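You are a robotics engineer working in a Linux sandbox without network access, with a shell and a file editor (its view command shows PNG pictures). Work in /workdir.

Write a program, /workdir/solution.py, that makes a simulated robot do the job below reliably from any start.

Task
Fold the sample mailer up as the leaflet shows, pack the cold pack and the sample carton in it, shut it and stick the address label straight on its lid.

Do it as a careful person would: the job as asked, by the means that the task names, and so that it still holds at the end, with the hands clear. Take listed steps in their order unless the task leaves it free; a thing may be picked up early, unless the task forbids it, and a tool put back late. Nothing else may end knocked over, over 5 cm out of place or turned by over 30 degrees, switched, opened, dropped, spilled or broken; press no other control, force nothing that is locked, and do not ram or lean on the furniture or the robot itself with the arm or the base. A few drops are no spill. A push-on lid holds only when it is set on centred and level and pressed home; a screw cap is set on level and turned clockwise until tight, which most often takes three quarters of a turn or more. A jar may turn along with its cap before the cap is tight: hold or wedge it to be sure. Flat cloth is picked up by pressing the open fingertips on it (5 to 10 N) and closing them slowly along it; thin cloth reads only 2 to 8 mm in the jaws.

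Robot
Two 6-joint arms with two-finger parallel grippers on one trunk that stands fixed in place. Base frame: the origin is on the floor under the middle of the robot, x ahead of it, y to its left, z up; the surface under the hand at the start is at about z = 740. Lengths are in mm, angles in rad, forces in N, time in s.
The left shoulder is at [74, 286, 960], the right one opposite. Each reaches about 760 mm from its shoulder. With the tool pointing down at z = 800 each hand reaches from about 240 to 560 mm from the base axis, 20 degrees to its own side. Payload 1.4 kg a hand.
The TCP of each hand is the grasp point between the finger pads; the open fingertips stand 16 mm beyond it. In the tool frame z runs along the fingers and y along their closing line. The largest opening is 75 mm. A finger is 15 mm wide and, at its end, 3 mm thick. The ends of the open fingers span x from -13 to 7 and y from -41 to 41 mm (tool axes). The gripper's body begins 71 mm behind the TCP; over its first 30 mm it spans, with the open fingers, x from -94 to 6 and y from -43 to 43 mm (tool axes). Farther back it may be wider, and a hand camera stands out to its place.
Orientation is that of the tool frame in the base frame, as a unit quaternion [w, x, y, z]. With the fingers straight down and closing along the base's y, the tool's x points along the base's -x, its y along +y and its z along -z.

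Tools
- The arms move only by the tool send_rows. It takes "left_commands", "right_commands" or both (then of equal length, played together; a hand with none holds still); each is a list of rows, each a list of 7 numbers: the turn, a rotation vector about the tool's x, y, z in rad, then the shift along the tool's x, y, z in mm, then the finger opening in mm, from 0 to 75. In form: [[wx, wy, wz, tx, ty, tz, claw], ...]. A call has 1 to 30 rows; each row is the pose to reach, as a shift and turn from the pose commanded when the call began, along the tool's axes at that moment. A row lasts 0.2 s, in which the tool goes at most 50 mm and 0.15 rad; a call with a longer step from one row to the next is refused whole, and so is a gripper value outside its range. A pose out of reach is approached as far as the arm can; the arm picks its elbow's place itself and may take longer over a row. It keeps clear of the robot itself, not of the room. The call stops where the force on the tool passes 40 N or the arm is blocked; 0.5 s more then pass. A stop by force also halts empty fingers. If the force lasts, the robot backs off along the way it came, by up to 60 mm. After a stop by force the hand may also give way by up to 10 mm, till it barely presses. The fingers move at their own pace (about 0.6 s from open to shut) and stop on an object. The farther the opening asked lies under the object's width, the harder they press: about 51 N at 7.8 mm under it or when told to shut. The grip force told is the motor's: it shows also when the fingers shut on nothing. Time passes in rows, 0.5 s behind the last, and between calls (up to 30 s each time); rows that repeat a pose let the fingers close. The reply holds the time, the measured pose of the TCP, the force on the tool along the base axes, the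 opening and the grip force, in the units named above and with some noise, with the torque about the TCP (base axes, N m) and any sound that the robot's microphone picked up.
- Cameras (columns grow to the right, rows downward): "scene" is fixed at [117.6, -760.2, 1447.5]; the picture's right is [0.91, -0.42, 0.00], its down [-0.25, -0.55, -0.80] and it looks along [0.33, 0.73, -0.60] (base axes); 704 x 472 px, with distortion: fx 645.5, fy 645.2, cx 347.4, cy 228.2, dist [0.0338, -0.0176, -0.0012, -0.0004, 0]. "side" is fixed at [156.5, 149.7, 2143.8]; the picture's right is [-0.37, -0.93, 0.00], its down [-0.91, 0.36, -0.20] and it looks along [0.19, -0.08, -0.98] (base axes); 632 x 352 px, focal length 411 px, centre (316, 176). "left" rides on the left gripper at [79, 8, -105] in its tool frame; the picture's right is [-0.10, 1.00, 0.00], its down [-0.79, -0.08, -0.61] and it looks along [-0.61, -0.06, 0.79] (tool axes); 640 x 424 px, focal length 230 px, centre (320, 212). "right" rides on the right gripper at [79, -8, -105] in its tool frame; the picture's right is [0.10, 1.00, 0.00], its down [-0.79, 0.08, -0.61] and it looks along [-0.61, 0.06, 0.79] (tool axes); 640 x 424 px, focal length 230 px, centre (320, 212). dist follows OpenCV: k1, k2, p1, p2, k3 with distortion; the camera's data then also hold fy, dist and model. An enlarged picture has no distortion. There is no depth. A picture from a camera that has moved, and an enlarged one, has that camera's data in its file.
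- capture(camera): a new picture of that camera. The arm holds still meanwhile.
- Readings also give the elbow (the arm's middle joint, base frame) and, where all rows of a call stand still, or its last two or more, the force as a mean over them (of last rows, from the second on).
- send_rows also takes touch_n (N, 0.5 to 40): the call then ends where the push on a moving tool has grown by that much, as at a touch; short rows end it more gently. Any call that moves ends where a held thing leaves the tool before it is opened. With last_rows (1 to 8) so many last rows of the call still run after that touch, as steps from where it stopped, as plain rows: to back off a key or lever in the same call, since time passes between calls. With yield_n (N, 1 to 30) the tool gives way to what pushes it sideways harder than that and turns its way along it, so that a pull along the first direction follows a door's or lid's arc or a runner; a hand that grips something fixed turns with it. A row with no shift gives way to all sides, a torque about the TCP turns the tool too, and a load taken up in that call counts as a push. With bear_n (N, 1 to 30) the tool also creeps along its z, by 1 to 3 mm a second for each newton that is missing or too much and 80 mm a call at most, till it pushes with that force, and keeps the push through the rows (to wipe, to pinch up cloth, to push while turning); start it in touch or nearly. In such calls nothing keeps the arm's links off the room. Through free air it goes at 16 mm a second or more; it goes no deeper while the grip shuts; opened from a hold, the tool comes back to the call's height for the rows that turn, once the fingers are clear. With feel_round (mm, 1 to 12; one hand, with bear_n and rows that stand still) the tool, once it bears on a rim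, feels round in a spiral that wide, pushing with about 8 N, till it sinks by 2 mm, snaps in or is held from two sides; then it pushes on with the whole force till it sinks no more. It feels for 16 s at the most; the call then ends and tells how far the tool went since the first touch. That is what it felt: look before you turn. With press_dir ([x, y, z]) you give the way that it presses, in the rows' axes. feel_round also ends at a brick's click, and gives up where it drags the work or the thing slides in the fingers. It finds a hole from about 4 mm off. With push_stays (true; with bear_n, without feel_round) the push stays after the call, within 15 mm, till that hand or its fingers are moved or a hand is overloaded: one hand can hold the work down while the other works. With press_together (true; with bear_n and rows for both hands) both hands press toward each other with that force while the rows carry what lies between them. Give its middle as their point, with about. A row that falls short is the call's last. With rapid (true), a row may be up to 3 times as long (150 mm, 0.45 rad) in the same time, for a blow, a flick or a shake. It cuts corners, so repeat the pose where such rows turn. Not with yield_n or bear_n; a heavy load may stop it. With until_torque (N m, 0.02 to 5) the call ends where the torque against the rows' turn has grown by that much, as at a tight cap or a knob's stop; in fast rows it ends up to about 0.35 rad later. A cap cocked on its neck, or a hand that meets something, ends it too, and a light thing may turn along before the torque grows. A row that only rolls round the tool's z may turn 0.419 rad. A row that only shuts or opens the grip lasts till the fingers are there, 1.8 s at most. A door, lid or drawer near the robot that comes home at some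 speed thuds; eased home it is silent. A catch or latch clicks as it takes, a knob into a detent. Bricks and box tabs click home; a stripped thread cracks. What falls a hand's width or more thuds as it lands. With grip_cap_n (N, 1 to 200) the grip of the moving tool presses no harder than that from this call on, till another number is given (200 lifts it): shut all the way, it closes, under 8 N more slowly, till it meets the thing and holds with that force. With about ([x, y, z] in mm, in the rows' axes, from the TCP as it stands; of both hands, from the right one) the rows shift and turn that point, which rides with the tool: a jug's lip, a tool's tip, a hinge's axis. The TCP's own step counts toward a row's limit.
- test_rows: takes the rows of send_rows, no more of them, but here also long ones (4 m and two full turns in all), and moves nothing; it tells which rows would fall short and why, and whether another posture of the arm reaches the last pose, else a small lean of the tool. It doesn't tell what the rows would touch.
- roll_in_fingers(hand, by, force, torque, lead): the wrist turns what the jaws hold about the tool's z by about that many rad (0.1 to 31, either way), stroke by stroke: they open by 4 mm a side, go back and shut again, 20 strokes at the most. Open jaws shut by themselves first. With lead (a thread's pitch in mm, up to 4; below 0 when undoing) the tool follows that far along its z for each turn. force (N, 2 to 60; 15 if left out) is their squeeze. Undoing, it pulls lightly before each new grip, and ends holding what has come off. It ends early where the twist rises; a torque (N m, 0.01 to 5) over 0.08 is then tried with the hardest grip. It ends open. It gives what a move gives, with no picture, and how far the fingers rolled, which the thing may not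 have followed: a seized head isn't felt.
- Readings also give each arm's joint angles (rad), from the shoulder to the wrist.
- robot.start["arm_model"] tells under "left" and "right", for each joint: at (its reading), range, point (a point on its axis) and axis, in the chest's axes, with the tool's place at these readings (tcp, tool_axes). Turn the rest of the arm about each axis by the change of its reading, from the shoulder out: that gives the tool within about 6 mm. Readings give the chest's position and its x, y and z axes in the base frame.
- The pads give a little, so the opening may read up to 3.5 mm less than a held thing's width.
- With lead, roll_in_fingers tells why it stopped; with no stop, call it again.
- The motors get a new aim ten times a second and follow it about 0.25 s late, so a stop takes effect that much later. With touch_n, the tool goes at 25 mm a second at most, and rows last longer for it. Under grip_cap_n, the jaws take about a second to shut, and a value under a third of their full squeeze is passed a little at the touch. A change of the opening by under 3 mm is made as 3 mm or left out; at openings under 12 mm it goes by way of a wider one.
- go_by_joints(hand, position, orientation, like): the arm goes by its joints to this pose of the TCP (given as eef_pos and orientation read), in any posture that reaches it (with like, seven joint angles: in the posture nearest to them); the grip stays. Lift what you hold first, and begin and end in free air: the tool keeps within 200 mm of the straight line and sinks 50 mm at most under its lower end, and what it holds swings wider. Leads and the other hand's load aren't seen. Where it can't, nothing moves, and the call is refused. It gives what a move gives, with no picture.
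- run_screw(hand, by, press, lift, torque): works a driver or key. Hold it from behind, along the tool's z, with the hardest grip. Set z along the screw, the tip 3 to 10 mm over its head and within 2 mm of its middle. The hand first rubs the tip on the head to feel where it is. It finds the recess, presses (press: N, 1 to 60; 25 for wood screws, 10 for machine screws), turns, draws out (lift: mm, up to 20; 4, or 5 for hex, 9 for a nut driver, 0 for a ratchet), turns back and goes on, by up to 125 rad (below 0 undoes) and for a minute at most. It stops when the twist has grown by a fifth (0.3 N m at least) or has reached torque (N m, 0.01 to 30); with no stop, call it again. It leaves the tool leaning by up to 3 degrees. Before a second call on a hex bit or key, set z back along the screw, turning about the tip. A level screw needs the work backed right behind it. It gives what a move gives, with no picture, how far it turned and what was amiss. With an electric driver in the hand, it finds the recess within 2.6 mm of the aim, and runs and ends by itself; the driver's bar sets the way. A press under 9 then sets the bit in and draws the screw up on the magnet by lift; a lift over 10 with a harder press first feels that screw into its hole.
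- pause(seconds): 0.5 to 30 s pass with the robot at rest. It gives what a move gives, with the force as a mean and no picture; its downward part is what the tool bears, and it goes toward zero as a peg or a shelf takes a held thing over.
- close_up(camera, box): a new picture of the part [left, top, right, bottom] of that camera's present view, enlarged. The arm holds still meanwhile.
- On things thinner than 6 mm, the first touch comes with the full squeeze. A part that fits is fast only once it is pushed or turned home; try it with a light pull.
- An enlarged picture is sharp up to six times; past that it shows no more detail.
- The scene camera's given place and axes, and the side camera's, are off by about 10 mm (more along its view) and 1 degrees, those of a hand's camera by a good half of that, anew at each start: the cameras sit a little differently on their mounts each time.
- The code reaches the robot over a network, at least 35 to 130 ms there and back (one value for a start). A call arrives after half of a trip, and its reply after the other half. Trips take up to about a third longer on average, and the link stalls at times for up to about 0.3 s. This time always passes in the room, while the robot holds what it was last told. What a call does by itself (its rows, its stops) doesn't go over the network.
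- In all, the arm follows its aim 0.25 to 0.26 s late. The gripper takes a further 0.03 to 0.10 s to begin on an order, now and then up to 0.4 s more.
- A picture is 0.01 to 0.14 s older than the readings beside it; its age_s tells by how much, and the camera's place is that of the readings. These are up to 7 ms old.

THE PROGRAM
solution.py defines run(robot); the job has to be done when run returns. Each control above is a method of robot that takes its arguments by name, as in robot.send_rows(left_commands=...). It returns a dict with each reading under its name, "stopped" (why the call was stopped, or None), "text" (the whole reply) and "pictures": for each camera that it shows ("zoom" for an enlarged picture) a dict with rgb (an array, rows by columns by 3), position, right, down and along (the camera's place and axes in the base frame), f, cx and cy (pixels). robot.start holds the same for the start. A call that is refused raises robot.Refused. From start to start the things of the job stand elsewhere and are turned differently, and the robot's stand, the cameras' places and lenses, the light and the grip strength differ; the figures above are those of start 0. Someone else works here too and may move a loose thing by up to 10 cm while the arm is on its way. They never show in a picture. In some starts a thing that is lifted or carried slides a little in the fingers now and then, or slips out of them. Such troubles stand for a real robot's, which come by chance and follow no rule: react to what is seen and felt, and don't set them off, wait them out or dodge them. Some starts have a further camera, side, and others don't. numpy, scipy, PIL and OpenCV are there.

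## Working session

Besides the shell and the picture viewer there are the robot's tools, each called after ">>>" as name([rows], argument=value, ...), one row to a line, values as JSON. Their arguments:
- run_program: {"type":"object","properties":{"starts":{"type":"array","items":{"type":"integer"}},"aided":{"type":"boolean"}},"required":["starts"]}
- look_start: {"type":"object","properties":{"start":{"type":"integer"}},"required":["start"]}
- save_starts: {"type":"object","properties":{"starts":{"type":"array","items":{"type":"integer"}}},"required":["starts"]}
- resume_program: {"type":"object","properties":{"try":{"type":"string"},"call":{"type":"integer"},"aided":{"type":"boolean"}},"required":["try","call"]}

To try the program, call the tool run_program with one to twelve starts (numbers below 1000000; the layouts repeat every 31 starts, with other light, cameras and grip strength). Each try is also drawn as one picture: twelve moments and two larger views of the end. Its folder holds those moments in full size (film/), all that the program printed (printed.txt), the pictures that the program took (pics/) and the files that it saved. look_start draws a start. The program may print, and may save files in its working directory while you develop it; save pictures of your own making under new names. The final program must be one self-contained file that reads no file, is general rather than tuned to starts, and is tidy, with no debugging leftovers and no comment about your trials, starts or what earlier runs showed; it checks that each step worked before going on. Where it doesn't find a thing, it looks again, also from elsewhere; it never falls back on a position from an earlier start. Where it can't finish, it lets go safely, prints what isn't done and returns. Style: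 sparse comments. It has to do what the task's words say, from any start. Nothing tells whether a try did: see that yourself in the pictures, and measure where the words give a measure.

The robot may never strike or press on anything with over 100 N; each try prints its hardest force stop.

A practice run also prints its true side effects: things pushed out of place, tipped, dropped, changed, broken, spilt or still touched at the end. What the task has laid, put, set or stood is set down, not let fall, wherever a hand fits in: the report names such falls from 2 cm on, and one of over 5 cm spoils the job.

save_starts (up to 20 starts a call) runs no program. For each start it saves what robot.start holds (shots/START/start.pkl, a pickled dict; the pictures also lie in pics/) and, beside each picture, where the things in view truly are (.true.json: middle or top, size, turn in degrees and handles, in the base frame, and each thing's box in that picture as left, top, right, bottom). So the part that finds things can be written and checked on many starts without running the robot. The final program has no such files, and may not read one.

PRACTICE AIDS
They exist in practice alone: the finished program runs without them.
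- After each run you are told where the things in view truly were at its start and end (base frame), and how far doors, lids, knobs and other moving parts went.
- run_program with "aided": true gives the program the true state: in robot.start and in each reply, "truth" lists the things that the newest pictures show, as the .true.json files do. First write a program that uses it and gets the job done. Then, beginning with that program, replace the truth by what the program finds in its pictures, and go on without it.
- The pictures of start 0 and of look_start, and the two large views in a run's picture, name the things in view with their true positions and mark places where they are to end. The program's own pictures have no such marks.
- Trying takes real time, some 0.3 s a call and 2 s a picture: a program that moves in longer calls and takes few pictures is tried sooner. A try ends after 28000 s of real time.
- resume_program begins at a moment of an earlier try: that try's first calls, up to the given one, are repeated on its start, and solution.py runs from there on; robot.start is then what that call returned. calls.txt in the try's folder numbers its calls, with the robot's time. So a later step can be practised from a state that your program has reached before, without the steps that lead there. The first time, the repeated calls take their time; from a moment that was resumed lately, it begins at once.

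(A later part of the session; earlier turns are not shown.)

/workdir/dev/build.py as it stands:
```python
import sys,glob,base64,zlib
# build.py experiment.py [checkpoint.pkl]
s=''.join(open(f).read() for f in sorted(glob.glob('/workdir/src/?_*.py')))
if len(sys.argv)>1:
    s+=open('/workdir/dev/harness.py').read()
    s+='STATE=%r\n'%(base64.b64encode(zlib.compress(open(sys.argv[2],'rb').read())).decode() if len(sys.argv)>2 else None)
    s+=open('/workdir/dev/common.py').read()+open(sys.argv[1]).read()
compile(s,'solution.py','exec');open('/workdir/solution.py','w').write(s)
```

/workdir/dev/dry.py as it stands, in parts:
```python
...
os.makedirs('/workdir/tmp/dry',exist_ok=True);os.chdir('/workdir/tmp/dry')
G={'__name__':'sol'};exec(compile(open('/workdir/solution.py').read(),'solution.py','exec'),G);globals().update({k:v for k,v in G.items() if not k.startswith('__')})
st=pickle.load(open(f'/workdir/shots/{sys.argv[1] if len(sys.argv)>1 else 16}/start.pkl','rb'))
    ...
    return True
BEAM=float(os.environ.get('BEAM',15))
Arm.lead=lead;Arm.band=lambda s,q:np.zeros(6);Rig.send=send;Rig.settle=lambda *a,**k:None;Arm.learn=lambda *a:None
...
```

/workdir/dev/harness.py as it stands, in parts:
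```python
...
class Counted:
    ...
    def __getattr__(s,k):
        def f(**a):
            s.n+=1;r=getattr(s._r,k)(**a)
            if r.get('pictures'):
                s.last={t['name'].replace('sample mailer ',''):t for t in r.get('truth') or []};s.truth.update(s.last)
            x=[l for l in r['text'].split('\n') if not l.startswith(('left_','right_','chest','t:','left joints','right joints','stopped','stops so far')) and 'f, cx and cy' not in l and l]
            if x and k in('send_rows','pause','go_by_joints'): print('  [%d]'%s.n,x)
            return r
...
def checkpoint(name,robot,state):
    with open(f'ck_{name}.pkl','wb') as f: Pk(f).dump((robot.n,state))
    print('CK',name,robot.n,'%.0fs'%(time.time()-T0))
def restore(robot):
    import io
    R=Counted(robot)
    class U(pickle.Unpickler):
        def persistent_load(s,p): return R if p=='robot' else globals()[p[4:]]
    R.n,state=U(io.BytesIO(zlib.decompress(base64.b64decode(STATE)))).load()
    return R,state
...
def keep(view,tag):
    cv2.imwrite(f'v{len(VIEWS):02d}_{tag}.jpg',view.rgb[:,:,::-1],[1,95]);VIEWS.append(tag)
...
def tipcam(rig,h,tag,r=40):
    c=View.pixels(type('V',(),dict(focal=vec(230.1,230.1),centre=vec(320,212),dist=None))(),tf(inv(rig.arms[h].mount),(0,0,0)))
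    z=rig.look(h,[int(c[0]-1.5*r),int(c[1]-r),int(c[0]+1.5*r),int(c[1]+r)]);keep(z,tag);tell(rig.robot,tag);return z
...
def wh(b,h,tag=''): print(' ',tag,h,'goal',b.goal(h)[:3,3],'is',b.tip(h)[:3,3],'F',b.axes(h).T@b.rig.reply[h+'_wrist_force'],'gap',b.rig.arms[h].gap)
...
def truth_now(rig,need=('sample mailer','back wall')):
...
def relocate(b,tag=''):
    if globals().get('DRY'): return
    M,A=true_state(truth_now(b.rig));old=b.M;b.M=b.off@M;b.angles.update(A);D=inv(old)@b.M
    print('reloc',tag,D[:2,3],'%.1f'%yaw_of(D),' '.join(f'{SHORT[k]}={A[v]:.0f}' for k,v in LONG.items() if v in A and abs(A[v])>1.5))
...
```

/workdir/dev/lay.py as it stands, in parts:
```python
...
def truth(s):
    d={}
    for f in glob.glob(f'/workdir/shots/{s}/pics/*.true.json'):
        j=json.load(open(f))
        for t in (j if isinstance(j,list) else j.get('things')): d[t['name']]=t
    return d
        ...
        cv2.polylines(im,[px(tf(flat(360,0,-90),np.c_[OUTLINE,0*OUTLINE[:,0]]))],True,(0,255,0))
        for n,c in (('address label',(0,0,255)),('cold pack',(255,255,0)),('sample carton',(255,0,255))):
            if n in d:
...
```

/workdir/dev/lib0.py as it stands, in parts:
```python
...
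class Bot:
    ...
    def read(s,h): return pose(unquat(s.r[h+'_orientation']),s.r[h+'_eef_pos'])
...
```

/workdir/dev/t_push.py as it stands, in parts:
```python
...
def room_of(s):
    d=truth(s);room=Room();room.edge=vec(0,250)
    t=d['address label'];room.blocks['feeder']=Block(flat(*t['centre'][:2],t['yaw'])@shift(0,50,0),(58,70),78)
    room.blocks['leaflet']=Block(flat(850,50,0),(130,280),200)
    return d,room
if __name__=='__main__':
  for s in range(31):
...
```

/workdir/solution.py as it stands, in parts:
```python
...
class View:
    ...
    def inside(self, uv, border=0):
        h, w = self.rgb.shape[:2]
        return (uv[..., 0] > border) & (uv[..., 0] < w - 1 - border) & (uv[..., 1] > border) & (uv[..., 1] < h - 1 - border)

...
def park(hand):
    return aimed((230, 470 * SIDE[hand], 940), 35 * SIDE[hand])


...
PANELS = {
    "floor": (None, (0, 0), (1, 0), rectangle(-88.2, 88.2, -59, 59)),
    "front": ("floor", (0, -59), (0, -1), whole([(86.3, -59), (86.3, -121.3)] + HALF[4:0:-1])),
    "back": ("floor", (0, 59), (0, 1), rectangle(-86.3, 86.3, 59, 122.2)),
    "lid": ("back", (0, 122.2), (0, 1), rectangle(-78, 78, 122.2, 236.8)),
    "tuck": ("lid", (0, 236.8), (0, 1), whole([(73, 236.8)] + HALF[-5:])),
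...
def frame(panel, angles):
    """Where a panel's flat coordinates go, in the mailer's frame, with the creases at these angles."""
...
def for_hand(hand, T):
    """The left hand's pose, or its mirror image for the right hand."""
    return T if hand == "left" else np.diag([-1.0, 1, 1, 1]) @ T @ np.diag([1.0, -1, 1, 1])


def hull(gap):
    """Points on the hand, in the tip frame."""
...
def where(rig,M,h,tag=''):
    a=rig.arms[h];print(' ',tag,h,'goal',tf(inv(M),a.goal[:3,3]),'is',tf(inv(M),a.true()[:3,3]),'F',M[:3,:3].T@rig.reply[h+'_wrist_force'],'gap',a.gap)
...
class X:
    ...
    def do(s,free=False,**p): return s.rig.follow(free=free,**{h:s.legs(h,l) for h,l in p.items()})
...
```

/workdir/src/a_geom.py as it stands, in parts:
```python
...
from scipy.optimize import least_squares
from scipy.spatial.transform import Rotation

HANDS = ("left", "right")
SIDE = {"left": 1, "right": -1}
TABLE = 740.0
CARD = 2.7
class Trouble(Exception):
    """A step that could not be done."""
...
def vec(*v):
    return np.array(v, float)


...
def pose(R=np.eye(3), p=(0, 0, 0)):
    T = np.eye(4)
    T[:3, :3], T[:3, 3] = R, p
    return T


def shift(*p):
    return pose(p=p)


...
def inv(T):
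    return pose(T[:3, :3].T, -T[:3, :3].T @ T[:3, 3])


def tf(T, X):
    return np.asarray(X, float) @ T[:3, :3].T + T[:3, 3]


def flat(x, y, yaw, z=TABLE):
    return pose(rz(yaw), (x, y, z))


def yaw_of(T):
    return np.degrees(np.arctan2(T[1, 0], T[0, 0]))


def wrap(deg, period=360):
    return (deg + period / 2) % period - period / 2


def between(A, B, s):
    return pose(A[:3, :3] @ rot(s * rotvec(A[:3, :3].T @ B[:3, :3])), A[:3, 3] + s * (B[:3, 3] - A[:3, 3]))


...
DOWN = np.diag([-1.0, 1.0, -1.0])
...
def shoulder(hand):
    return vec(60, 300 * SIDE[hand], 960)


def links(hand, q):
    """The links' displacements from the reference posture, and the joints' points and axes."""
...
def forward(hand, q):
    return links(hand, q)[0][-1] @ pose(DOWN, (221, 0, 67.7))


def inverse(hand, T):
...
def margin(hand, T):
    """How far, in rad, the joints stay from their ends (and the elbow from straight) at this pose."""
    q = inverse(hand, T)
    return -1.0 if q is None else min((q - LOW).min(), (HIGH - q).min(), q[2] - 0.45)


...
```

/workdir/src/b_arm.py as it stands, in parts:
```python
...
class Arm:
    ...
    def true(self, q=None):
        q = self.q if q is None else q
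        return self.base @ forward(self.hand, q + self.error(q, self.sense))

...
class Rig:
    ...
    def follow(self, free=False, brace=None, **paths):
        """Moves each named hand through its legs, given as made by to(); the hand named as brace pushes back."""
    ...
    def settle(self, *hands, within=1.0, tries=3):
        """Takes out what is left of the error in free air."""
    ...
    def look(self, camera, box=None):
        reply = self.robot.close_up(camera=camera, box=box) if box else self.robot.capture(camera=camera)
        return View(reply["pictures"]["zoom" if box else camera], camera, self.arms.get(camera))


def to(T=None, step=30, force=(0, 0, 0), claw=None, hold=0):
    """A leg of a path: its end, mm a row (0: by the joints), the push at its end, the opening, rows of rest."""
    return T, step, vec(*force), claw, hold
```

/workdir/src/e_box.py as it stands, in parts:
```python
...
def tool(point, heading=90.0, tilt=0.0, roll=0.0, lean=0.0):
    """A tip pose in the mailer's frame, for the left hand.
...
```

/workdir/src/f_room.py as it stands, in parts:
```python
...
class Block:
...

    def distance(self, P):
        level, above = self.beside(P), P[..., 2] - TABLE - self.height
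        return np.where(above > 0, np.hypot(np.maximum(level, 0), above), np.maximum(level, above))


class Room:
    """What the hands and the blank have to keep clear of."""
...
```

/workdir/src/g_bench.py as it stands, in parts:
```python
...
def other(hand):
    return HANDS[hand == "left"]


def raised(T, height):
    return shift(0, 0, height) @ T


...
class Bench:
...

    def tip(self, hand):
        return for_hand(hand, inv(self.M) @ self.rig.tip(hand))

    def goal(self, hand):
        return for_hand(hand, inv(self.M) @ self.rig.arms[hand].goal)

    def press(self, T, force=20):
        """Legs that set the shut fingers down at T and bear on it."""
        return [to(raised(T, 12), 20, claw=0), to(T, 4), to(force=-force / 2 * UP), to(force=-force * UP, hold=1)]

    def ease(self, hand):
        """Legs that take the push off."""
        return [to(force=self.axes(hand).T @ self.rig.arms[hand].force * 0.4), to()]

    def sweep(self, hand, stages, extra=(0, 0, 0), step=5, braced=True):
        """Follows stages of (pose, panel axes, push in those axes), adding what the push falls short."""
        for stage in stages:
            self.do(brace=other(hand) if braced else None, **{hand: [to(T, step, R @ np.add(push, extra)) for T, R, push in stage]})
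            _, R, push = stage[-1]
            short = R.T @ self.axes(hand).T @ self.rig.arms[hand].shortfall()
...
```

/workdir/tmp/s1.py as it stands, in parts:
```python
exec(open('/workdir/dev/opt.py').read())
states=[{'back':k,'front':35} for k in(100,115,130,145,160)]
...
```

```bash
cd /workdir && cat > dev/t_items.py <<'E'
import sys;sys.path.insert(0,'/workdir/dev')
from opt import *
import json
def truth(s):
    out={}
    for f in glob.glob(f'/workdir/shots/{s}/pics/*.true.json'):
        t=json.load(open(f))
        for x in (t if isinstance(t,list) else t['things']): out[x['name']]=x
    return out
if __name__=='__main__':
  room=Room()
  for s in range(31):
    t=truth(s);L=f'{s:2d} M'+str(t['sample mailer']['centre'][:2])+' %4.0f'%t['sample mailer']['yaw']
    for n in('cold pack','sample carton'):
        if n not in t: L+=' | ?';continue
        c=vec(*t[n]['centre']);y=t[n]['yaw'];d=c[:2]-shoulder('left')[:2];off=wrap(y-np.degrees(np.arctan2(d[1],d[0])),180)
        best=max((min(room.ease('left',[tool((*c[:2],742+z),y+f,tl) for z in(0,90)],75),1)-abs(tl-20)/1000,tl) for f in(0,180) for tl in(20,30,40))
        L+=f" | {c[:2]} {t[n]['size']} r{np.linalg.norm(d):.0f} off{off:4.0f} {best[0]:5.2f} t{best[1]}"
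    if 'address label' in t: L+=f" | {t['address label']['centre']} {t['address label']['yaw']}"
    print(L.replace('.0','').replace('. ',' ').replace('.]',']'))
E
python3 dev/t_items.py
```

```text
 0 M[392, -102]  -89 | [280 188] [100, 54, 18] r247 off -59  10 t20 | [521 118] [96, 52, 19] r496 off  30  10 t20 | [537, -322, 816] -70
 1 M[504, 105] -164 | [574 336] [100, 54, 18] r515 off  43  10 t20 | [437 335] [96, 52, 19] r379 off -18  10 t20 | [543, -312, 816] -119
 2 M[453, 106]  -95 | [661 385] [100, 54, 18] r607 off -81 -3.50 t20 | [370 441] [96, 52, 19] r341 off   9  10 t20 | [457, -328, 816] -52
 3 M[540, -55]   63 | [505 376] [100, 54, 18] r451 off -13  10 t20 | [487 210] [96, 52, 19] r436 off -14  10 t20 | [432, -361, 816] -118
 4 M[474, 64]  138 | [613 269] [100, 54, 18] r554 off -12  0.99 t30 | [504 356] [96, 52, 19] r448 off   3  10 t20 | [655, -391, 816] -56
 5 M[387, 43]  -11 | [607 479] [100, 54, 18] r576 off  28  0.99 t30 | [482 431] [96, 52, 19] r442 off  86  10 t20 | [537, -177, 816] -89
 6 M[407, -3]  -98 | [558 307] [100, 54, 18] r498 off  36  10 t20 | [386 350] [96, 52, 19] r330 off  36  10 t20 | [641, -278, 816] -96
 7 M[344, 135]  -82 | [612 365] [100, 54, 18] r556 off  89 -3.50 t20 | [564 526] [96, 52, 19] r552 off -45  0.99 t30 | [425, -259, 816] -57
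 8 M[451, 19] -155 | [335 244] [100, 54, 18] r281 off -26  10 t20 | [373 404] [96, 52, 19] r330 off -40  10 t20 | [413, -388, 816] -55
 9 M[426, 170]    2 | [593 321] [100, 54, 18] r533 off  43  0.99 t30 | [472 583] [96, 52, 19] r500 off  17  10 t20 | [582, -142, 816] -130
10 M[465, 16]  121 | [509 386] [100, 54, 18] r457 off  36  10 t20 | [341 332] [96, 52, 19] r283 off  54  10 t20 | [486, -392, 816] -127
11 M[424, 235]  174 | [436 531] [100, 54, 18] r441 off  74  10 t20 | [310 416] [96, 52, 19] r276 off  -5  09 t20 | [531, -207, 816] -60
12 M[411, 109] -119 | [664 233] [100, 54, 18] r608 off -55 -3.50 t20 | [510 472] [96, 52, 19] r482 off  26  10 t20 | [513, -202, 816] -122
13 M[442, 144] -107 | [609 322] [100, 54, 18] r549 off  46  0.99 t30 | [422 481] [96, 52, 19] r405 off  65  10 t20 | [547, -182, 816] -103
14 M[431, -21] -107 | [435 339] [100, 54, 18] r377 off -32  10 t20 | [310 442] [96, 52, 19] r288 off  57  10 t20 | [482, -318, 816] -96
15 M[431, 145]   57 | [545 401] [100, 54, 18] r495 off  43  10 t20 | [315 576] [96, 52, 19] r376 off  45  10 t20 | [417, -281, 816] -84
16 M[441, 112]  -89 | [543 429] [100, 54, 18] r500 off -86  0.61 t20 | [361 412] [96, 52, 19] r321 off -23  10 t20 | [485, -301, 816] -54
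17 M[529, -86]  124 | [520 342] [100, 54, 18] r462 off  19  10 t20 | [360 310] [96, 52, 19] r300 off  60  10 t20 | [546, -391, 816] -74
18 M[376, 134]  -76 | [595 405] [100, 54, 18] r545 off  49  0.99 t30 | [470 385] [96, 52, 19] r419 off -51  10 t20 | [495, -149, 816] -103
19 M[343, -11] -109 | [437 291] [100, 54, 18] r377 off  54  10 t20 | [303 308] [96, 52, 19] r243 off -49  0.90 t20 | [387, -309, 816] -122
20 M[343, 57]  -73 | [351 457] [100, 54, 18] r331 off -49  10 t20 | [505 362] [96, 52, 19] r449 off  -8  10 t20 | [302, -342, 816] -54
21 M[446, 135]   27 | [619 505] [100, 54, 18] r595 off -48  0.66 t40 | [576 372] [96, 52, 19] r521 off  -7  10 t20 | [447, -219, 816] -126
22 M[338, 105] -105 | [499 401] [100, 54, 18] r450 off -55  10 t20 | [540 264] [96, 52, 19] r481 off  13  10 t20 | [528, -309, 816] -102
23 M[404, 9]  -26 | [599 387] [100, 54, 18] r546 off  81 -3.50 t20 | [439 398] [96, 52, 19] r391 off -14  10 t20 | [414, -316, 816] -91
24 M[437, 61]  -51 | [443 501] [100, 54, 18] r433 off  65  10 t20 | [307 430] [96, 52, 19] r279 off -35 -0.14 t20 | [475, -290, 816] -114
25 M[394, 57]  -34 | [526 418] [100, 54, 18] r481 off  56  10 t20 | [361 414] [96, 52, 19] r322 off -69  10 t20 | [428, -335, 816] -73
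26 M[532, -32]  120 | [549 439] [100, 54, 18] r508 off  50  10 t20 | [567 227] [96, 52, 19] r512 off -57  10 t20 | [448, -380, 816] -95
27 M[423, 20]  -24 | [462 459] [100, 54, 18] r432 off  78  10 t20 | [277 340] [96, 52, 19] r221 off   1 -0.32 t20 | [557, -226, 816] -106
28 M[410, 21] -109 | [546 306] [100, 54, 18] r486 off -64  10 t20 | [400 492] [96, 52, 19] r390 off -73  10 t20 | [406, -326, 816] -90
29 M[295, -54]  -73 | [515 212] [100, 54, 18] r463 off -65  10 t20 | [273 302] [96, 52, 19] r213 off -81  10 t20 | [561, -289, 816] -113
30 M[340, 9] -104 | [372 285] [100, 54, 18] r312 off  38  10 t20 | [403 529] [96, 52, 19] r412 off  72  10 t20 | [487, -287, 816] -110
```

```bash
cd /workdir && cat > dev/e35.py <<'E'
def item_truth(b,name):
    t=truth_now(b.rig,[name]).get(name) or b.rig.robot.truth[name];return b.off@flat(*t['centre'][:2],t['yaw']),t
def pack(b,name,x):
    rig=b.rig;room=Room()
    I,t=item_truth(b,name) if not globals().get('DRY') else ({'cold pack':flat(543,429,109),'sample carton':flat(361,412,177)}[name],None)
    G=max((I@flat(0,0,f,0)@tool((2,0,3),0,20) for f in(0,180)),key=lambda T:room.ease('left',[T,raised(T,90)],75))
    rig.follow(free=True,left=[to(raised(G,110),0,claw=75),to(raised(G,35),20),to(G,8,hold=1)]);rig.settle('left')
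    rig.follow(left=[to(claw=0,hold=7)],options={'grip_cap_n':8});wh(b,'left','gripped %.1f'%rig.reply['left_gripper_force']);w=rig.arms['left'].gap
    P=lambda z,y=2:tool((x,y,z),90,20)
    rig.follow(free=True,left=[to(raised(G,20),8),to(raised(G,120),25),to(b.M@P(125),0)]);wh(b,'left','over');tipcam(rig,'left','held',130) if not globals().get('DRY') else 0
    b.do(free=True,left=[to(P(80),15),to(P(30),10)]);rig.settle('left');wh(b,'left','in')
    b.do(left=[to(P(6),4),to(force=(0,0,-3)),to(P(6,7),3,(0,0,-2),hold=1),to()]);wh(b,'left','down')
    b.do(left=[to(claw=w+6,hold=3)]);wh(b,'left','open')
    b.do(left=[to(P(40,4),8),to(P(100,-10),20)]);wh(b,'left','out')
    if not globals().get('DRY'):
        relocate(b,name);I,t=item_truth(b,name);D=inv(b.M)@I;print(name,D[:2,3],yaw_of(D),t['centre'][2],t['tilt'])
def run(robot):
    robot,(rig,b)=restore(robot)
    pack(b,'cold pack',30);pack(b,'sample carton',-33)
    b.do(left=[to(tool((0,-10,130),90,25),20,claw=75)]);keep(rig.look('left'),'packed')
    b.do(left=[to(tool((-200,-30,150),0,10,60,10),0)]);checkpoint('packed',robot,(rig,b))
E
python3 dev/build.py dev/e35.py runs/055_start16/ck_box.pkl && python3 dev/dry.py
```

```text
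WARN ['pack:1166', 'run:1175'] 27 {'lmargin': (0.06, 6)}
dry run done; rows 180
```

>>> resume_program(try="055_start16", call=277, aided=true)

```text
start 16: the program crashed; ended at 517 s after 34 calls; force stops 1, the hardest at 90 N; side effects: parcel on the floor; picture: runs/056_start16/film.png
truly, at the start (base frame, mm): sample mailer middle [441.0, 112.0, 741.0], turned -89.0 degrees; cold pack middle [543.0, 429.0, 749.0], turned 109.0 degrees; sample mailer inside top [445.0, 112.0, 743.0], turned -89.0 degrees; sample carton middle [361.0, 412.0, 749.0], turned 177.0 degrees; address label middle [485.0, -301.0, 816.0], turned -54.0 degrees; sample mailer right front ear middle [355.0, -1.0, 741.0], turned to -0.0 degrees (shut 90.0, open 0.0); sample mailer left front ear middle [349.0, 221.0, 741.0], turned to -0.0 degrees (shut 90.0, open 0.0); sample mailer left inner wall middle [437.0, 301.0, 741.0], turned to 0.0 degrees (shut 90.0, open 0.0); sample mailer left wall top middle [437.0, 267.0, 741.0], turned to 0.0 degrees (shut 90.0, open 0.0); sample mailer left outer wall middle [438.0, 232.0, 741.0], turned to -0.0 degrees (shut 90.0, open 0.0); sample mailer front wall middle [351.0, 110.0, 741.0], turned to 0.0 degrees (shut 90.0, open 0.0); sample mailer right wall top middle [445.0, -43.0, 741.0], turned to 0.0 degrees (shut 90.0, open 0.0); sample mailer right outer wall middle [444.0, -8.0, 741.0], turned to -0.0 degrees (shut 90.0, open 0.0); sample mailer right inner wall middle [446.0, -77.0, 741.0], turned to 0.0 degrees (shut 90.0, open 0.0); sample mailer left back ear middle [528.0, 225.0, 741.0], turned to 0.0 degrees (shut 90.0, open 0.0); sample mailer right back ear middle [533.0, 3.0, 741.0], turned to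 0.0 degrees (shut 90.0, open 0.0)
truly, at the end (base frame, mm): sample mailer middle [268.0, -276.0, 53.0], turned -163.0 degrees; cold pack middle [406.0, 54.0, 749.0], turned -164.0 degrees; sample carton middle [244.0, 92.0, 749.0], turned -167.0 degrees; address label middle [485.0, -301.0, 816.0], turned -54.0 degrees; label feeder middle [534.0, -265.0, 777.0], turned -54.0 degrees
truly, parts that move: sample mailer right front ear turns from 90 (shut) to 0 (open) degrees: -0 at the start, -0 to 90.2 on the way, 89.5 at the end; sample mailer left front ear turns from 90 (shut) to 0 (open) degrees: -0 at the start, -0 to 90.9 on the way, 89.5 at the end; sample mailer left inner wall turns from 90 (shut) to 0 (open) degrees: 0 at the start, 0 to 111.2 on the way, 89.7 at the end; sample mailer left wall top turns from 90 (shut) to 0 (open) degrees: 0 at the start, 0 to 99.6 on the way, 89.6 at the end; sample mailer left outer wall turns from 90 (shut) to 0 (open) degrees: -0 at the start, -0 to 90.4 on the way, 89.6 at the end; sample mailer front wall turns from 90 (shut) to 0 (open) degrees: 0 at the start, 0 to 89.4 on the way, 89.4 at the end; sample mailer right wall top turns from 90 (shut) to 0 (open) degrees: 0 at the start, 0 to 99.6 on the way, 93.7 at the end; sample mailer right outer wall turns from 90 (shut) to 0 (open) degrees: -0 at the start, -0.8 to 90.4 on the way, 89.6 at the end
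 -0.5 -0.8] gap 60.1
reloc cold pack [  64.8 -147. ] 11.1 BW=91 TK=-48 LBE=90 LO=90 LT=90 LI=90 RBE=90 RT=94
cold pack [ 11.  156.7] -86.15139203586898 749.0 0
  gripped 21.1 left goal [-347.9  189.9    3. ] is [-357.5  169.5   11.5] F [-0.1 -0.3  0.2] gap 51.1
  over left goal [-33.   2. 125.] is [-42.3  -7.8 151.3] F [ 0.1 -0.1 -0.6] gap 51.5
held ([148.0, -60.0, 621.0], -96.0, 4) BW=91 LFE=90 LBE=90 LO=90 LT=90 LI=90 LID=-0 LW=3 RW=-1 TK=-49
  [301] ['heard: thud']
  in left goal [-33.   2.  30.] is [-49.9  -5.4  34.9] F [-1.5  0.  -0.1] gap 51.1
  [305] ["left hand out of reach, approached as far as the arm can: row 5 (row 5: the arm would meet the robot's body; short by 3.0 mm and 0.0 rad)"]
  down left goal [-33.   7.   6.] is [-58.2 -16.3  29.4] F [ 0.1  0.8 -0.4] gap 51.1
  open left goal [-33.   7.   6.] is [-57.7 -15.7  29.4] F [0.1 0.4 0.6] gap 57.3
  out left goal [-33. -10. 100.] is [-52.9 -32.  126.6] F [-0.5  0.7 -1.9] gap 57.3
reloc sample carton [304.6 -47.7] -85.2 
sample carton [ -84.6 -358.9] -3.999999999999978 749.0 0
Traceback (most recent call last):
  File "solution.py", line 1176, in run
    b.do(left=[to(tool((0,-10,130),90,25),20,claw=75)]);keep(rig.look('left'),'packed')
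    ~~~~^^^^^^^^^^^^^^^^^^^^^^^^^^^^^^^^^^^^^^^^^^^^^^^
  File "solution.py", line 892, in do
    return self.rig.follow(free, brace, options=options or {}, **{hand: [
           ~~~~~~~~~~~~~~~^^^^^^^^^^^^^^^^^^^^^^^^^^^^^^^^^^^^^^^^^^^^^^^
  File "solution.py", line 324, in follow
    rows.append((arm.lead(P, begin + (force - begin) * (i + 1) / len(poses)), claw))
                 ~~~~~~~~^^^^^^^^^^^^^^^^^^^^^^^^^^^^^^^^^^^^^^^^^^^^^^^^^^^
  File "solution.py", line 226, in lead
    q = self.solve(T)
  File "solution.py", line 221, in solve
    raise Trouble(f"the {self.hand} hand does not reach {T[:3, 3].round()}")
<run_path>.Trouble: the left hand does not reach [ 260. -248.  868.]
```

```bash
cd /workdir && head -30 runs/056_start16/printed.txt | cut -c1-250; tail -36 runs/056_start16/calls.txt | head -16 | cut -c1-200; ls runs/056_start16 runs/056_start16/film
```

```text
  gripped 6.0 left goal [-325.3  153.     3. ] is [-326.1  154.3    3.2] F [-0.6  2.9 -0.3] gap 53.8
  over left goal [ 30.   2. 125.] is [ 29.6  -2.5 122.8] F [ 2.1  2.3 -0.7] gap 53.8
held ([285.0, 29.0, 742.0], -75.0, 0) BW=90 LBE=90 RBE=90 LT=90 RO=90 RT=95 RI=86 LID=1 LW=1 RW=-1 TK=0
stopped: stopped in row 9 (left hand): the force on the tool passed its limit at 90 N (the readings are from after the stop); the commanded pose is now the measured one
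  in left goal [ 45.1  45.9 103. ] is [ 45.1  45.9 103. ] F [0.5 2.4 4.7] gap 53.8
  down left goal [30.  7.  6.] is [46.3  0.2 58.7] F [ 0.4 -1.  24.2] gap 53.8
  open left goal [30.  7.  6.] is [49.2 -7.7 55.6] F [ 2.7 -2.1 21.6] gap 60.1
  out left goal [ 30. -10. 100.] is [ 25.4 -29.7 109.6] F [-1.  -0.5 -0.8] gap 60.1
reloc cold pack [  64.8 -147. ] 11.1 BW=91 TK=-48 LBE=90 LO=90 LT=90 LI=90 RBE=90 RT=94
cold pack [ 11.  156.7] -86.15139203586898 749.0 0
  gripped 21.1 left goal [-347.9  189.9    3. ] is [-357.5  169.5   11.5] F [-0.1 -0.3  0.2] gap 51.1
  over left goal [-33.   2. 125.] is [-42.3  -7.8 151.3] F [ 0.1 -0.1 -0.6] gap 51.5
held ([148.0, -60.0, 621.0], -96.0, 4) BW=91 LFE=90 LBE=90 LO=90 LT=90 LI=90 LID=-0 LW=3 RW=-1 TK=-49
  [301] ['heard: thud']
  in left goal [-33.   2.  30.] is [-49.9  -5.4  34.9] F [-1.5  0.  -0.1] gap 51.1
  [305] ["left hand out of reach, approached as far as the arm can: row 5 (row 5: the arm would meet the robot's body; short by 3.0 mm and 0.0 rad)"]
  down left goal [-33.   7.   6.] is [-58.2 -16.3  29.4] F [ 0.1  0.8 -0.4] gap 51.1
  open left goal [-33.   7.   6.] is [-57.7 -15.7  29.4] F [0.1 0.4 0.6] gap 57.3
  out left goal [-33. -10. 100.] is [-52.9 -32.  126.6] F [-0.5  0.7 -1.9] gap 57.3
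reloc sample carton [304.6 -47.7] -85.2 
sample carton [ -84.6 -358.9] -3.999999999999978 749.0 0
Traceback (most recent call last):
  File "solution.py", line 1176, in run
    b.do(left=[to(tool((0,-10,130),90,25),20,claw=75)]);keep(rig.look('left'),'packed')
    ~~~~^^^^^^^^^^^^^^^^^^^^^^^^^^^^^^^^^^^^^^^^^^^^^^^
  File "solution.py", line 892, in do
276 458.5 s close_up
277 458.6 s close_up
278 458.8 s capture
279 464.0 s send_rows
280 465.1 s send_rows
281 466.1 s send_rows
282 467.1 s send_rows
283 469.9 s send_rows
284 475.9 s send_rows
285 476.1 s close_up
286 478.9 s send_rows
287 485.5 s send_rows
288 486.5 s send_rows
289 488.1 s send_rows
290 490.6 s send_rows
291 490.7 s capture
runs/056_start16:
calls.txt
film
film.png
pics
printed.txt
solution.py
v00_held.jpg
v01_held.jpg

runs/056_start16/film:
00_357s.png
01_376s.png
02_376s.png
03_401s.png
04_424s.png
05_447s.png
06_447s.png
07_476s.png
08_506s.png
09_517s.png
10_517s.png
11_517s.png
```

View /workdir/runs/056_start16/film.png

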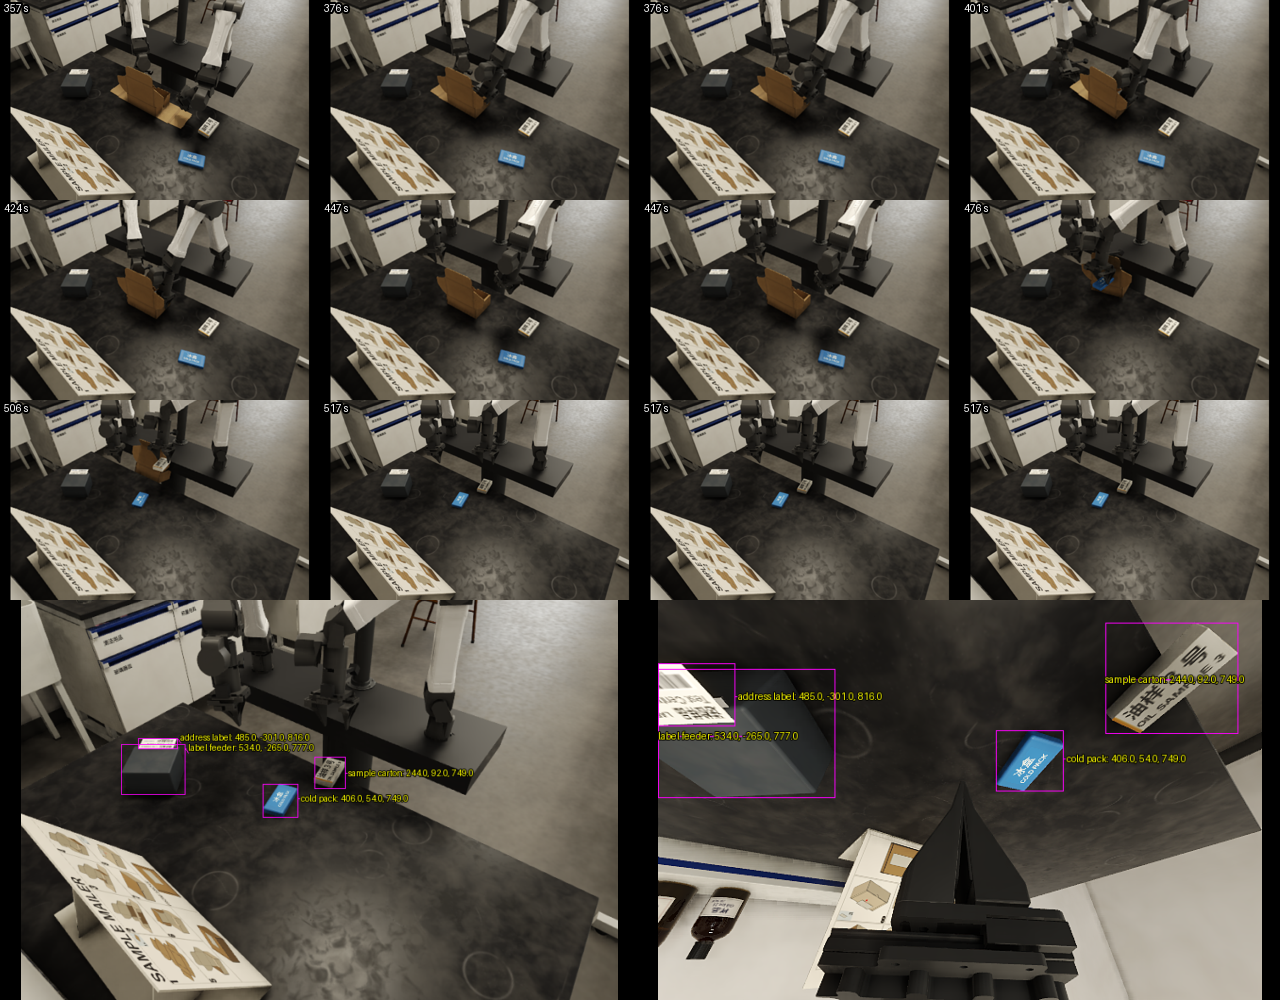

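```bash
cd /workdir && cat > src/f_room.py.new <<'E'
E
rm src/f_room.py.new; python3 - <<'E'
import re
s=open('/workdir/src/g_bench.py').read()
s=s.replace('''    def tip(self, hand):
        return for_hand(hand, inv(self.M) @ self.rig.tip(hand))
''','''    def tip(self, hand):
        return for_hand(hand, inv(self.M) @ self.rig.tip(hand))

    def place(self, hand, T):
        return self.M @ for_hand(hand, T)

    def solids(self, hand):
        """All that this hand has to keep clear of."""
        arm = self.rig.arms[other(hand)]
        blocks = [block.solid() for block in getattr(self, "room", Room()).blocks.values()]
        return [BEAM, TABLETOP] + blocks + mailer_solids(self.M, self.angles) + arm_solids(arm.hand, arm.q, arm.gap)

    def travel(self, hand, T, claw=None, load=None):
        """Takes the hand through free air to a pose given in the base frame."""
        arm = self.rig.arms[hand]
        gap = max(arm.gap, arm.claw if claw is None else claw)
        way = plan_way(hand, arm.goal, T, self.solids(hand), gap, load)
        return self.rig.follow(free=True, **{hand: [to(P, 0, claw=claw) for P in way]})
''')
open('/workdir/src/g_bench.py','w').write(s)
open('/workdir/src/f_way.py','w').write('''

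# ---------------------------------------------------------------- ways through free air

def solid(T, low, high):
    """A box between two corners in the frame T: the inverse of its middle's pose, and its half sizes."""
    low, high = vec(*low), vec(*high)
    return inv(T @ shift(*(low + high) / 2)), (high - low) / 2


BEAM = solid(np.eye(4), (-75, -432, 810), (165, 432, 860))
TABLETOP = solid(np.eye(4), (0, -900, 600), (1200, 900, TABLE))


def mailer_solids(M, angles):
    return [solid(M @ frame(name, angles), (*outline.min(0), 0), (*outline.max(0), CARD)) for name, (*_, outline) in PANELS.items()]


def arm_solids(hand, q, gap):
    frames, T = links(hand, q)[0], forward(hand, q)
    return [solid(T, (-20, -gap / 2 - 10, -40), (7, gap / 2 + 10, 0)), solid(T, (-60, -gap / 2 - 20, -87), (7, gap / 2 + 20, -40)),
            solid(T, (-94, -52, -125), (6, 52, -87)), solid(T, (-80, -36, -230), (-8, 36, -125)),
            solid(T, (6, -22, -138), (96, 22, -108)), solid(frames[3], (230, -38, 220), (325, 38, 360)),
            solid(frames[2], (0, -35, 250), (290, 35, 360))]


def body(hand, q, points):
    """Points of the tip frame, and some on the wrist and forearm, in the base frame."""
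    frames = links(hand, q)[0]
    wrist = [(x, y, z) for x in (230, 325) for y in (-38, 38) for z in (220, 290, 360)]
    forearm = [(x, y, z) for x in range(50, 250, 45) for y in (-35, 35) for z in (290, 360)]
    return np.vstack([tf(frames[-1] @ pose(DOWN, (221, 0, 67.7)), points), tf(frames[3], wrist), tf(frames[2], forearm)])


def distances(points, solids):
    """For each cloud of points, its least distance from the boxes, negative inside."""
    least = np.full(points.shape[:-2], np.inf)
    for F, half in solids:
        d = abs(tf(F, points)) - half
        least = np.minimum(least, (np.linalg.norm(np.maximum(d, 0), axis=-1) + np.minimum(d.max(-1), 0)).min(-1))
    return least


def plan_way(hand, A, B, solids, gap, load=None):
    """Poses to swing through from A to B that leave room to the solids, B the last."""
    points = hull(gap) if load is None else np.vstack([hull(gap), load])
    rng = np.random.default_rng(1)
    a, b = inverse(hand, A), inverse(hand, B)
    if a is None or b is None:
        raise Trouble(f"the {hand} hand does not reach {B[:3, 3].round()}")
    vias = [shift(dx, 0, dz) @ T @ shift(0, 0, -back) for T in (A, B) for dx, dz, back in (
        (0, 0, 40), (0, 0, 90), (0, 40, 0), (0, 100, 0), (0, 180, 0), (-70, 40, 0), (0, 60, 60))]
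    vias += [shift(*rng.normal((-20, 60 * SIDE[hand], 70), 80)) @ between(A, B, rng.uniform()) for _ in range(70)]
    nodes = np.array([a, b] + [inverse(hand, T) for T in vias + [park(hand)] if margin(hand, T) > 0.08])
    room = distances(np.array([body(hand, q, points) for q in nodes]), solids)
    kept = np.r_[0, 1, 2 + np.flatnonzero(room[2:] > min(20, room[:2].min() + 5))]
    nodes, room = nodes[kept], np.minimum(room[kept], 28)
    tips = np.array([forward(hand, q)[:3, 3] for q in nodes])
    cost = np.maximum(np.linalg.norm(tips - tips[:, None], axis=-1), 250 * abs(nodes - nodes[:, None]).max(-1)) + 30
    checked = set()
    while True:
        before = dijkstra(cost, indices=0, return_predecessors=True)[1]
        way = [1]
        while way[0] != 0:
            way.insert(0, before[way[0]])
        fresh = [(i, j) for i, j in zip(way, way[1:]) if (i, j) not in checked]
        if not fresh or len(checked) > 500:
            return [forward(hand, nodes[i]) for i in way[1:]]
        for i, j in fresh:
            s = np.linspace(0, 1, int(cost[i, j] / 18) + 2)
            left = distances(np.array([body(hand, nodes[i] + t * (nodes[j] - nodes[i]), points) for t in s]), solids)
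            wanted = np.minimum(28, 0.15 * cost[i, j] * np.minimum(s, 1 - s) + np.where(s < 0.5, room[i], room[j]) - 3)
            cost[i, j] = cost[j, i] = cost[i, j] + 3 * np.sum(np.maximum(0, wanted - left) ** 2)
            checked |= {(i, j), (j, i)}
''')
s=open('/workdir/src/a_geom.py').read()
s=s.replace("from scipy.spatial.transform","from scipy.sparse.csgraph import dijkstra\nfrom scipy.spatial.transform")
open('/workdir/src/a_geom.py','w').write(s)
s=open('/workdir/src/f_room.py').read()
s=s.replace('''    def distance(self, P):''','''    def solid(self):
        return solid(self.place, (*-self.half, 0), (*self.half, self.height))

    def distance(self, P):''')
open('/workdir/src/f_room.py','w').write(s)
s=open('/workdir/dev/dry.py').read()
s=s.replace("BEAM)):","BEAMLIM)):").replace("BEAM=float","BEAMLIM=float")
open('/workdir/dev/dry.py','w').write(s)
s=open('/workdir/dev/e35.py').read()
s=s.replace("rig.follow(free=True,left=[to(raised(G,110),0,claw=75),to(raised(G,35),20),to(G,8,hold=1)])","b.travel('left',raised(G,50),75);rig.follow(free=True,left=[to(raised(G,25),15),to(G,8,hold=1)])")
s=s.replace("rig.follow(free=True,left=[to(raised(G,20),8),to(raised(G,120),25),to(b.M@P(125),0)])","rig.follow(free=True,left=[to(raised(G,20),8),to(raised(G,50),15)]);load=tf(inv(G)@I,[(x,y,z) for x in(-50,0,50) for y in(-27,27) for z in(0,19)]);b.travel('left',b.M@P(90,-2),load=load)")
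s=s.replace("to(P(80),15),to(P(30),10)","to(P(65,0),10),to(P(30),10)")
s=s.replace("    pack(b,'cold pack',30)","    b.angles.update({'front':90,'back':90,**{h+' '+k:90 for h in HANDS for k in('front ear','back ear','outer','top','inner')}})\n    pack(b,'cold pack',30)")
s=s.replace("b.do(left=[to(tool((-200,-30,150),0,10,60,10),0)])","b.travel('left',b.M@tool((-200,-30,150),0,10,60,10))")
s=s.replace("    rig.follow(left=[to(claw=0,hold=7)]","    if rig.reply['stopped']: raise Trouble('stop')\n    rig.follow(left=[to(claw=0,hold=7)]")
open('/workdir/dev/e35.py','w').write(s)
E
python3 dev/build.py dev/e35.py runs/055_start16/ck_box.pkl && sed -i "s/    return \[forward(hand, nodes\[i\]) for i in way\[1:\]\]/&/" solution.py && cat > /tmp/t.py <<'E'
s=open('/workdir/solution.py').read()
s=s.replace("            return [forward(hand, nodes[i]) for i in way[1:]]","            sys.stdout.write(f'way {len(checked)//2} {[tips[i].round().tolist() for i in way]} {[round(cost[i,j]) for i,j in zip(way,way[1:])]} {room[:2]}\\n');return [forward(hand, nodes[i]) for i in way[1:]]")
open('/workdir/solution.py','w').write(s)
E
python3 /tmp/t.py; time python3 dev/dry.py
```

```text
way 1 [[363.0, 298.0, 890.0], [544.0, 427.0, 793.0]] [293] [28. 28.]
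way 92 [[544.0, 427.0, 793.0], [275.0, 291.0, 906.0], [394.0, 68.0, 830.0]] [392, 320] [28.   4.7]
way 21 [[386.0, 67.0, 840.0], [323.0, 236.0, 870.0], [363.0, 412.0, 793.0]] [213, 226] [13. 28.]
way 17 [[363.0, 412.0, 793.0], [311.0, 263.0, 843.0], [393.0, 131.0, 830.0]] [195, 186] [28.   4.7]
way 7 [[385.0, 97.0, 870.0], [323.0, 171.0, 944.0], [363.0, 297.0, 890.0]] [152, 186] [27.3 28. ]
dry run done; rows 170
real	0m2.701s
user	0m2.743s
sys	0m0.072s
```

```bash
cd /workdir && sed -i 's/tool((2,0,3),0,20)/tool((3,0,3),0,29)/; s/tool((x,y,z),90,20)/tool((x,y+3,z),90,29)/' dev/e35.py && python3 dev/build.py dev/e35.py runs/055_start16/ck_box.pkl && python3 /tmp/t.py && python3 dev/dry.py
```

```text
way 1 [[363.0, 298.0, 890.0], [544.0, 426.0, 793.0]] [301] [28. 28.]
way 81 [[544.0, 426.0, 793.0], [278.0, 291.0, 906.0], [397.0, 68.0, 830.0]] [430, 294] [28.  10.2]
way 9 [[389.0, 68.0, 840.0], [358.0, 222.0, 840.0], [364.0, 412.0, 793.0]] [188, 226] [28. 28.]
way 17 [[364.0, 412.0, 793.0], [314.0, 263.0, 843.0], [396.0, 131.0, 830.0]] [195, 186] [28.  10.2]
way 7 [[385.0, 97.0, 870.0], [323.0, 171.0, 944.0], [363.0, 297.0, 890.0]] [152, 186] [27.3 28. ]
dry run done; rows 173
```

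>>> resume_program(try="055_start16", call=277, aided=true)

```text
start 16: the program ran to its end; ended at 516 s after 37 calls; force stops 0; side effects: none; picture: runs/057_start16/film.png
truly, at the start (base frame, mm): sample mailer middle [441.0, 112.0, 741.0], turned -89.0 degrees; cold pack middle [543.0, 429.0, 749.0], turned 109.0 degrees; sample mailer inside top [445.0, 112.0, 743.0], turned -89.0 degrees; sample carton middle [361.0, 412.0, 749.0], turned 177.0 degrees; address label middle [485.0, -301.0, 816.0], turned -54.0 degrees; sample mailer right front ear middle [355.0, -1.0, 741.0], turned to -0.0 degrees (shut 90.0, open 0.0); sample mailer left front ear middle [349.0, 221.0, 741.0], turned to -0.0 degrees (shut 90.0, open 0.0); sample mailer left inner wall middle [437.0, 301.0, 741.0], turned to 0.0 degrees (shut 90.0, open 0.0); sample mailer left wall top middle [437.0, 267.0, 741.0], turned to 0.0 degrees (shut 90.0, open 0.0); sample mailer left outer wall middle [438.0, 232.0, 741.0], turned to -0.0 degrees (shut 90.0, open 0.0); sample mailer front wall middle [351.0, 110.0, 741.0], turned to 0.0 degrees (shut 90.0, open 0.0); sample mailer right wall top middle [445.0, -43.0, 741.0], turned to 0.0 degrees (shut 90.0, open 0.0); sample mailer right outer wall middle [444.0, -8.0, 741.0], turned to -0.0 degrees (shut 90.0, open 0.0); sample mailer right inner wall middle [446.0, -77.0, 741.0], turned to 0.0 degrees (shut 90.0, open 0.0); sample mailer left back ear middle [528.0, 225.0, 741.0], turned to 0.0 degrees (shut 90.0, open 0.0); sample mailer right back ear middle [533.0, 3.0, 741.0], turned to 0.0 degrees (shut 90.0, open 0.0)
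truly, at the end (base frame, mm): sample mailer middle [394.0, 102.0, 741.0], turned -90.0 degrees; cold pack middle [395.0, 70.0, 752.0], turned -180.0 degrees; sample mailer inside top [398.0, 102.0, 743.0], turned -90.0 degrees; sample carton middle [403.0, 133.0, 752.0], turned -180.0 degrees; address label middle [485.0, -301.0, 816.0], turned -54.0 degrees; sample mailer right lid wing middle [455.0, 2.0, 863.0], turned to -1.4 degrees (shut 90.0, open 0.0); sample mailer left lid wing middle [456.0, 202.0, 863.0], turned to -0.7 degrees (shut 90.0, open 0.0); sample mailer left wall top middle [395.0, 188.0, 805.0], turned to 89.7 degrees (shut 90.0, open 0.0); sample mailer right wall top middle [394.0, 17.0, 804.0], turned to 93.7 degrees (shut 90.0, open 0.0); sample mailer left outer wall middle [395.0, 191.0, 773.0], turned to 89.6 degrees (shut 90.0, open 0.0); sample mailer left front ear middle [362.0, 188.0, 772.0], turned to 89.5 degrees (shut 90.0, open 0.0); sample mailer right outer wall middle [394.0, 14.0, 773.0], turned to 89.6 degrees (shut 90.0, open 0.0); sample mailer left inner wall middle [395.0, 184.0, 774.0], turned to 89.7 degrees (shut 90.0, open 0.0); sample mailer right inner wall middle [394.0, 21.0, 773.0], turned to 85.6 degrees (shut 90.0, open 0.0); sample mailer tuck flap middle [457.0, 102.0, 947.0], turned to 0.0 degrees (shut 90.0, open 0.0); sample mailer lid middle [455.0, 102.0, 862.0], turned to -1.0 degrees (shut 90.0, open 0.0)
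truly, parts that move: sample mailer right front ear turns from 90 (shut) to 0 (open) degrees: -0 at the start, -0 to 89.5 on the way, 89.5 at the end; sample mailer left front ear turns from 90 (shut) to 0 (open) degrees: -0 at the start, -0 to 89.5 on the way, 89.5 at the end; sample mailer left inner wall turns from 90 (shut) to 0 (open) degrees: 0 at the start, 0 to 89.7 on the way, 89.7 at the end; sample mailer left wall top turns from 90 (shut) to 0 (open) degrees: 0 at the start, 0 to 89.7 on the way, 89.7 at the end; sample mailer left outer wall turns from 90 (shut) to 0 (open) degrees: -0 at the start, -0 to 89.6 on the way, 89.6 at the end; sample mailer front wall turns from 90 (shut) to 0 (open) degrees: 0 at the start, 0 to 89.4 on the way, 89.4 at the end; sample mailer right wall top turns from 90 (shut) to 0 (open) degrees: 0 at the start, 0 to 94.9 on the way, 93.7 at the end; sample mailer right outer wall turns from 90 (shut) to 0 (open) degrees: -0 at the start, -0 to 89.6 on the way, 89.6 at the end
way 1 [[363.0, 298.0, 890.0], [545.0, 424.0, 793.0]] [301] [28. 28.]
  gripped 7.0 left goal [-324.3  153.3    3. ] is [-323.7  153.5    2.3] F [-1.3  3.5 -0.4] gap 53.8
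way 78 [[545.0, 424.0, 793.0], [278.0, 291.0, 906.0], [397.0, 68.0, 830.0]] [430, 294] [28.  10.2]
  over left goal [30.  1. 90.] is [33.1 -4.7 85.2] F [-1.  -1.4 -0.5] gap 53.8
held ([396.0, 99.0, 742.0], -89.0, 0) FW=89 BW=90 RFE=90 LT=90 LI=90 RO=90 RT=95 RI=86 LID=-1 RW=-1 TK=0
  in left goal [30.  5. 30.] is [30.5  5.5 29.4] F [-0.8 -0.6 -0.5] gap 53.8
  down left goal [30. 10.  6.] is [29.   4.5  5.1] F [-0.9 -0.9  1.7] gap 53.8
  open left goal [30. 10.  6.] is [28.7  5.   5.4] F [ 0.3 -1.5  0.7] gap 60.1
  out left goal [ 30.  -7. 100.] is [ 31.5  -4.1 102.3] F [ 0.5  0.1 -0.1] gap 60.1
reloc cold pack [ 1.4 -0.3] 0.1 FW=89 BW=90 LT=90 LI=90 RFE=90 RO=90 RT=94 RI=86
cold pack [27.8  0.3] -90.14448411743729 752.0 0
way 9 [[389.0, 68.0, 840.0], [359.0, 221.0, 840.0], [365.0, 410.0, 793.0]] [187, 225] [28. 28.]
  gripped 8.4 left goal [-314.6  -25.8    3. ] is [-315.4  -28.3    2.5] F [-0.2  0.5  3.7] gap 51.5
way 17 [[365.0, 410.0, 793.0], [314.0, 262.0, 843.0], [395.0, 129.0, 830.0]] [195, 186] [28.  10.8]
  over left goal [-33.   1.  90.] is [-33.8  -3.2  87.3] F [ 0.4 -2.4 -1.5] gap 51.5
held ([396.0, 98.0, 741.0], -89.0, 0) FW=89 BW=90 LFE=90 LO=90 LT=90 LI=90 RT=94 RI=86 LID=-1 LW=-1 TK=0
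  in left goal [-33.   5.  30.] is [-33.8   5.5  30.6] F [-0.5 -1.9 -0.1] gap 51.5
  down left goal [-33.  10.   6.] is [-33.8   7.4   7.6] F [-1.1 -1.8 -0.6] gap 51.5
  open left goal [-33.  10.   6.] is [-32.6   8.7   8.4] F [-1.1 -1.6  1.3] gap 57.3
  out left goal [-33.  -7. 100.] is [-32.9  -3.8 103.4] F [ 0.7  0.3 -0.9] gap 57.3
reloc sample carton [-4.6 -1.9] -1.6 FW=89 BW=90 LFE=90 LO=90 LT=90 LI=90 RT=94 RI=86
sample carton [-30.7   8.6] -89.51324959568485 752.0 0
way 5 [[383.0, 101.0, 870.0], [324.0, 175.0, 944.0], [366.0, 301.0, 890.0]] [150, 185] [27.5 28. ]
CK packed 314 56s
```

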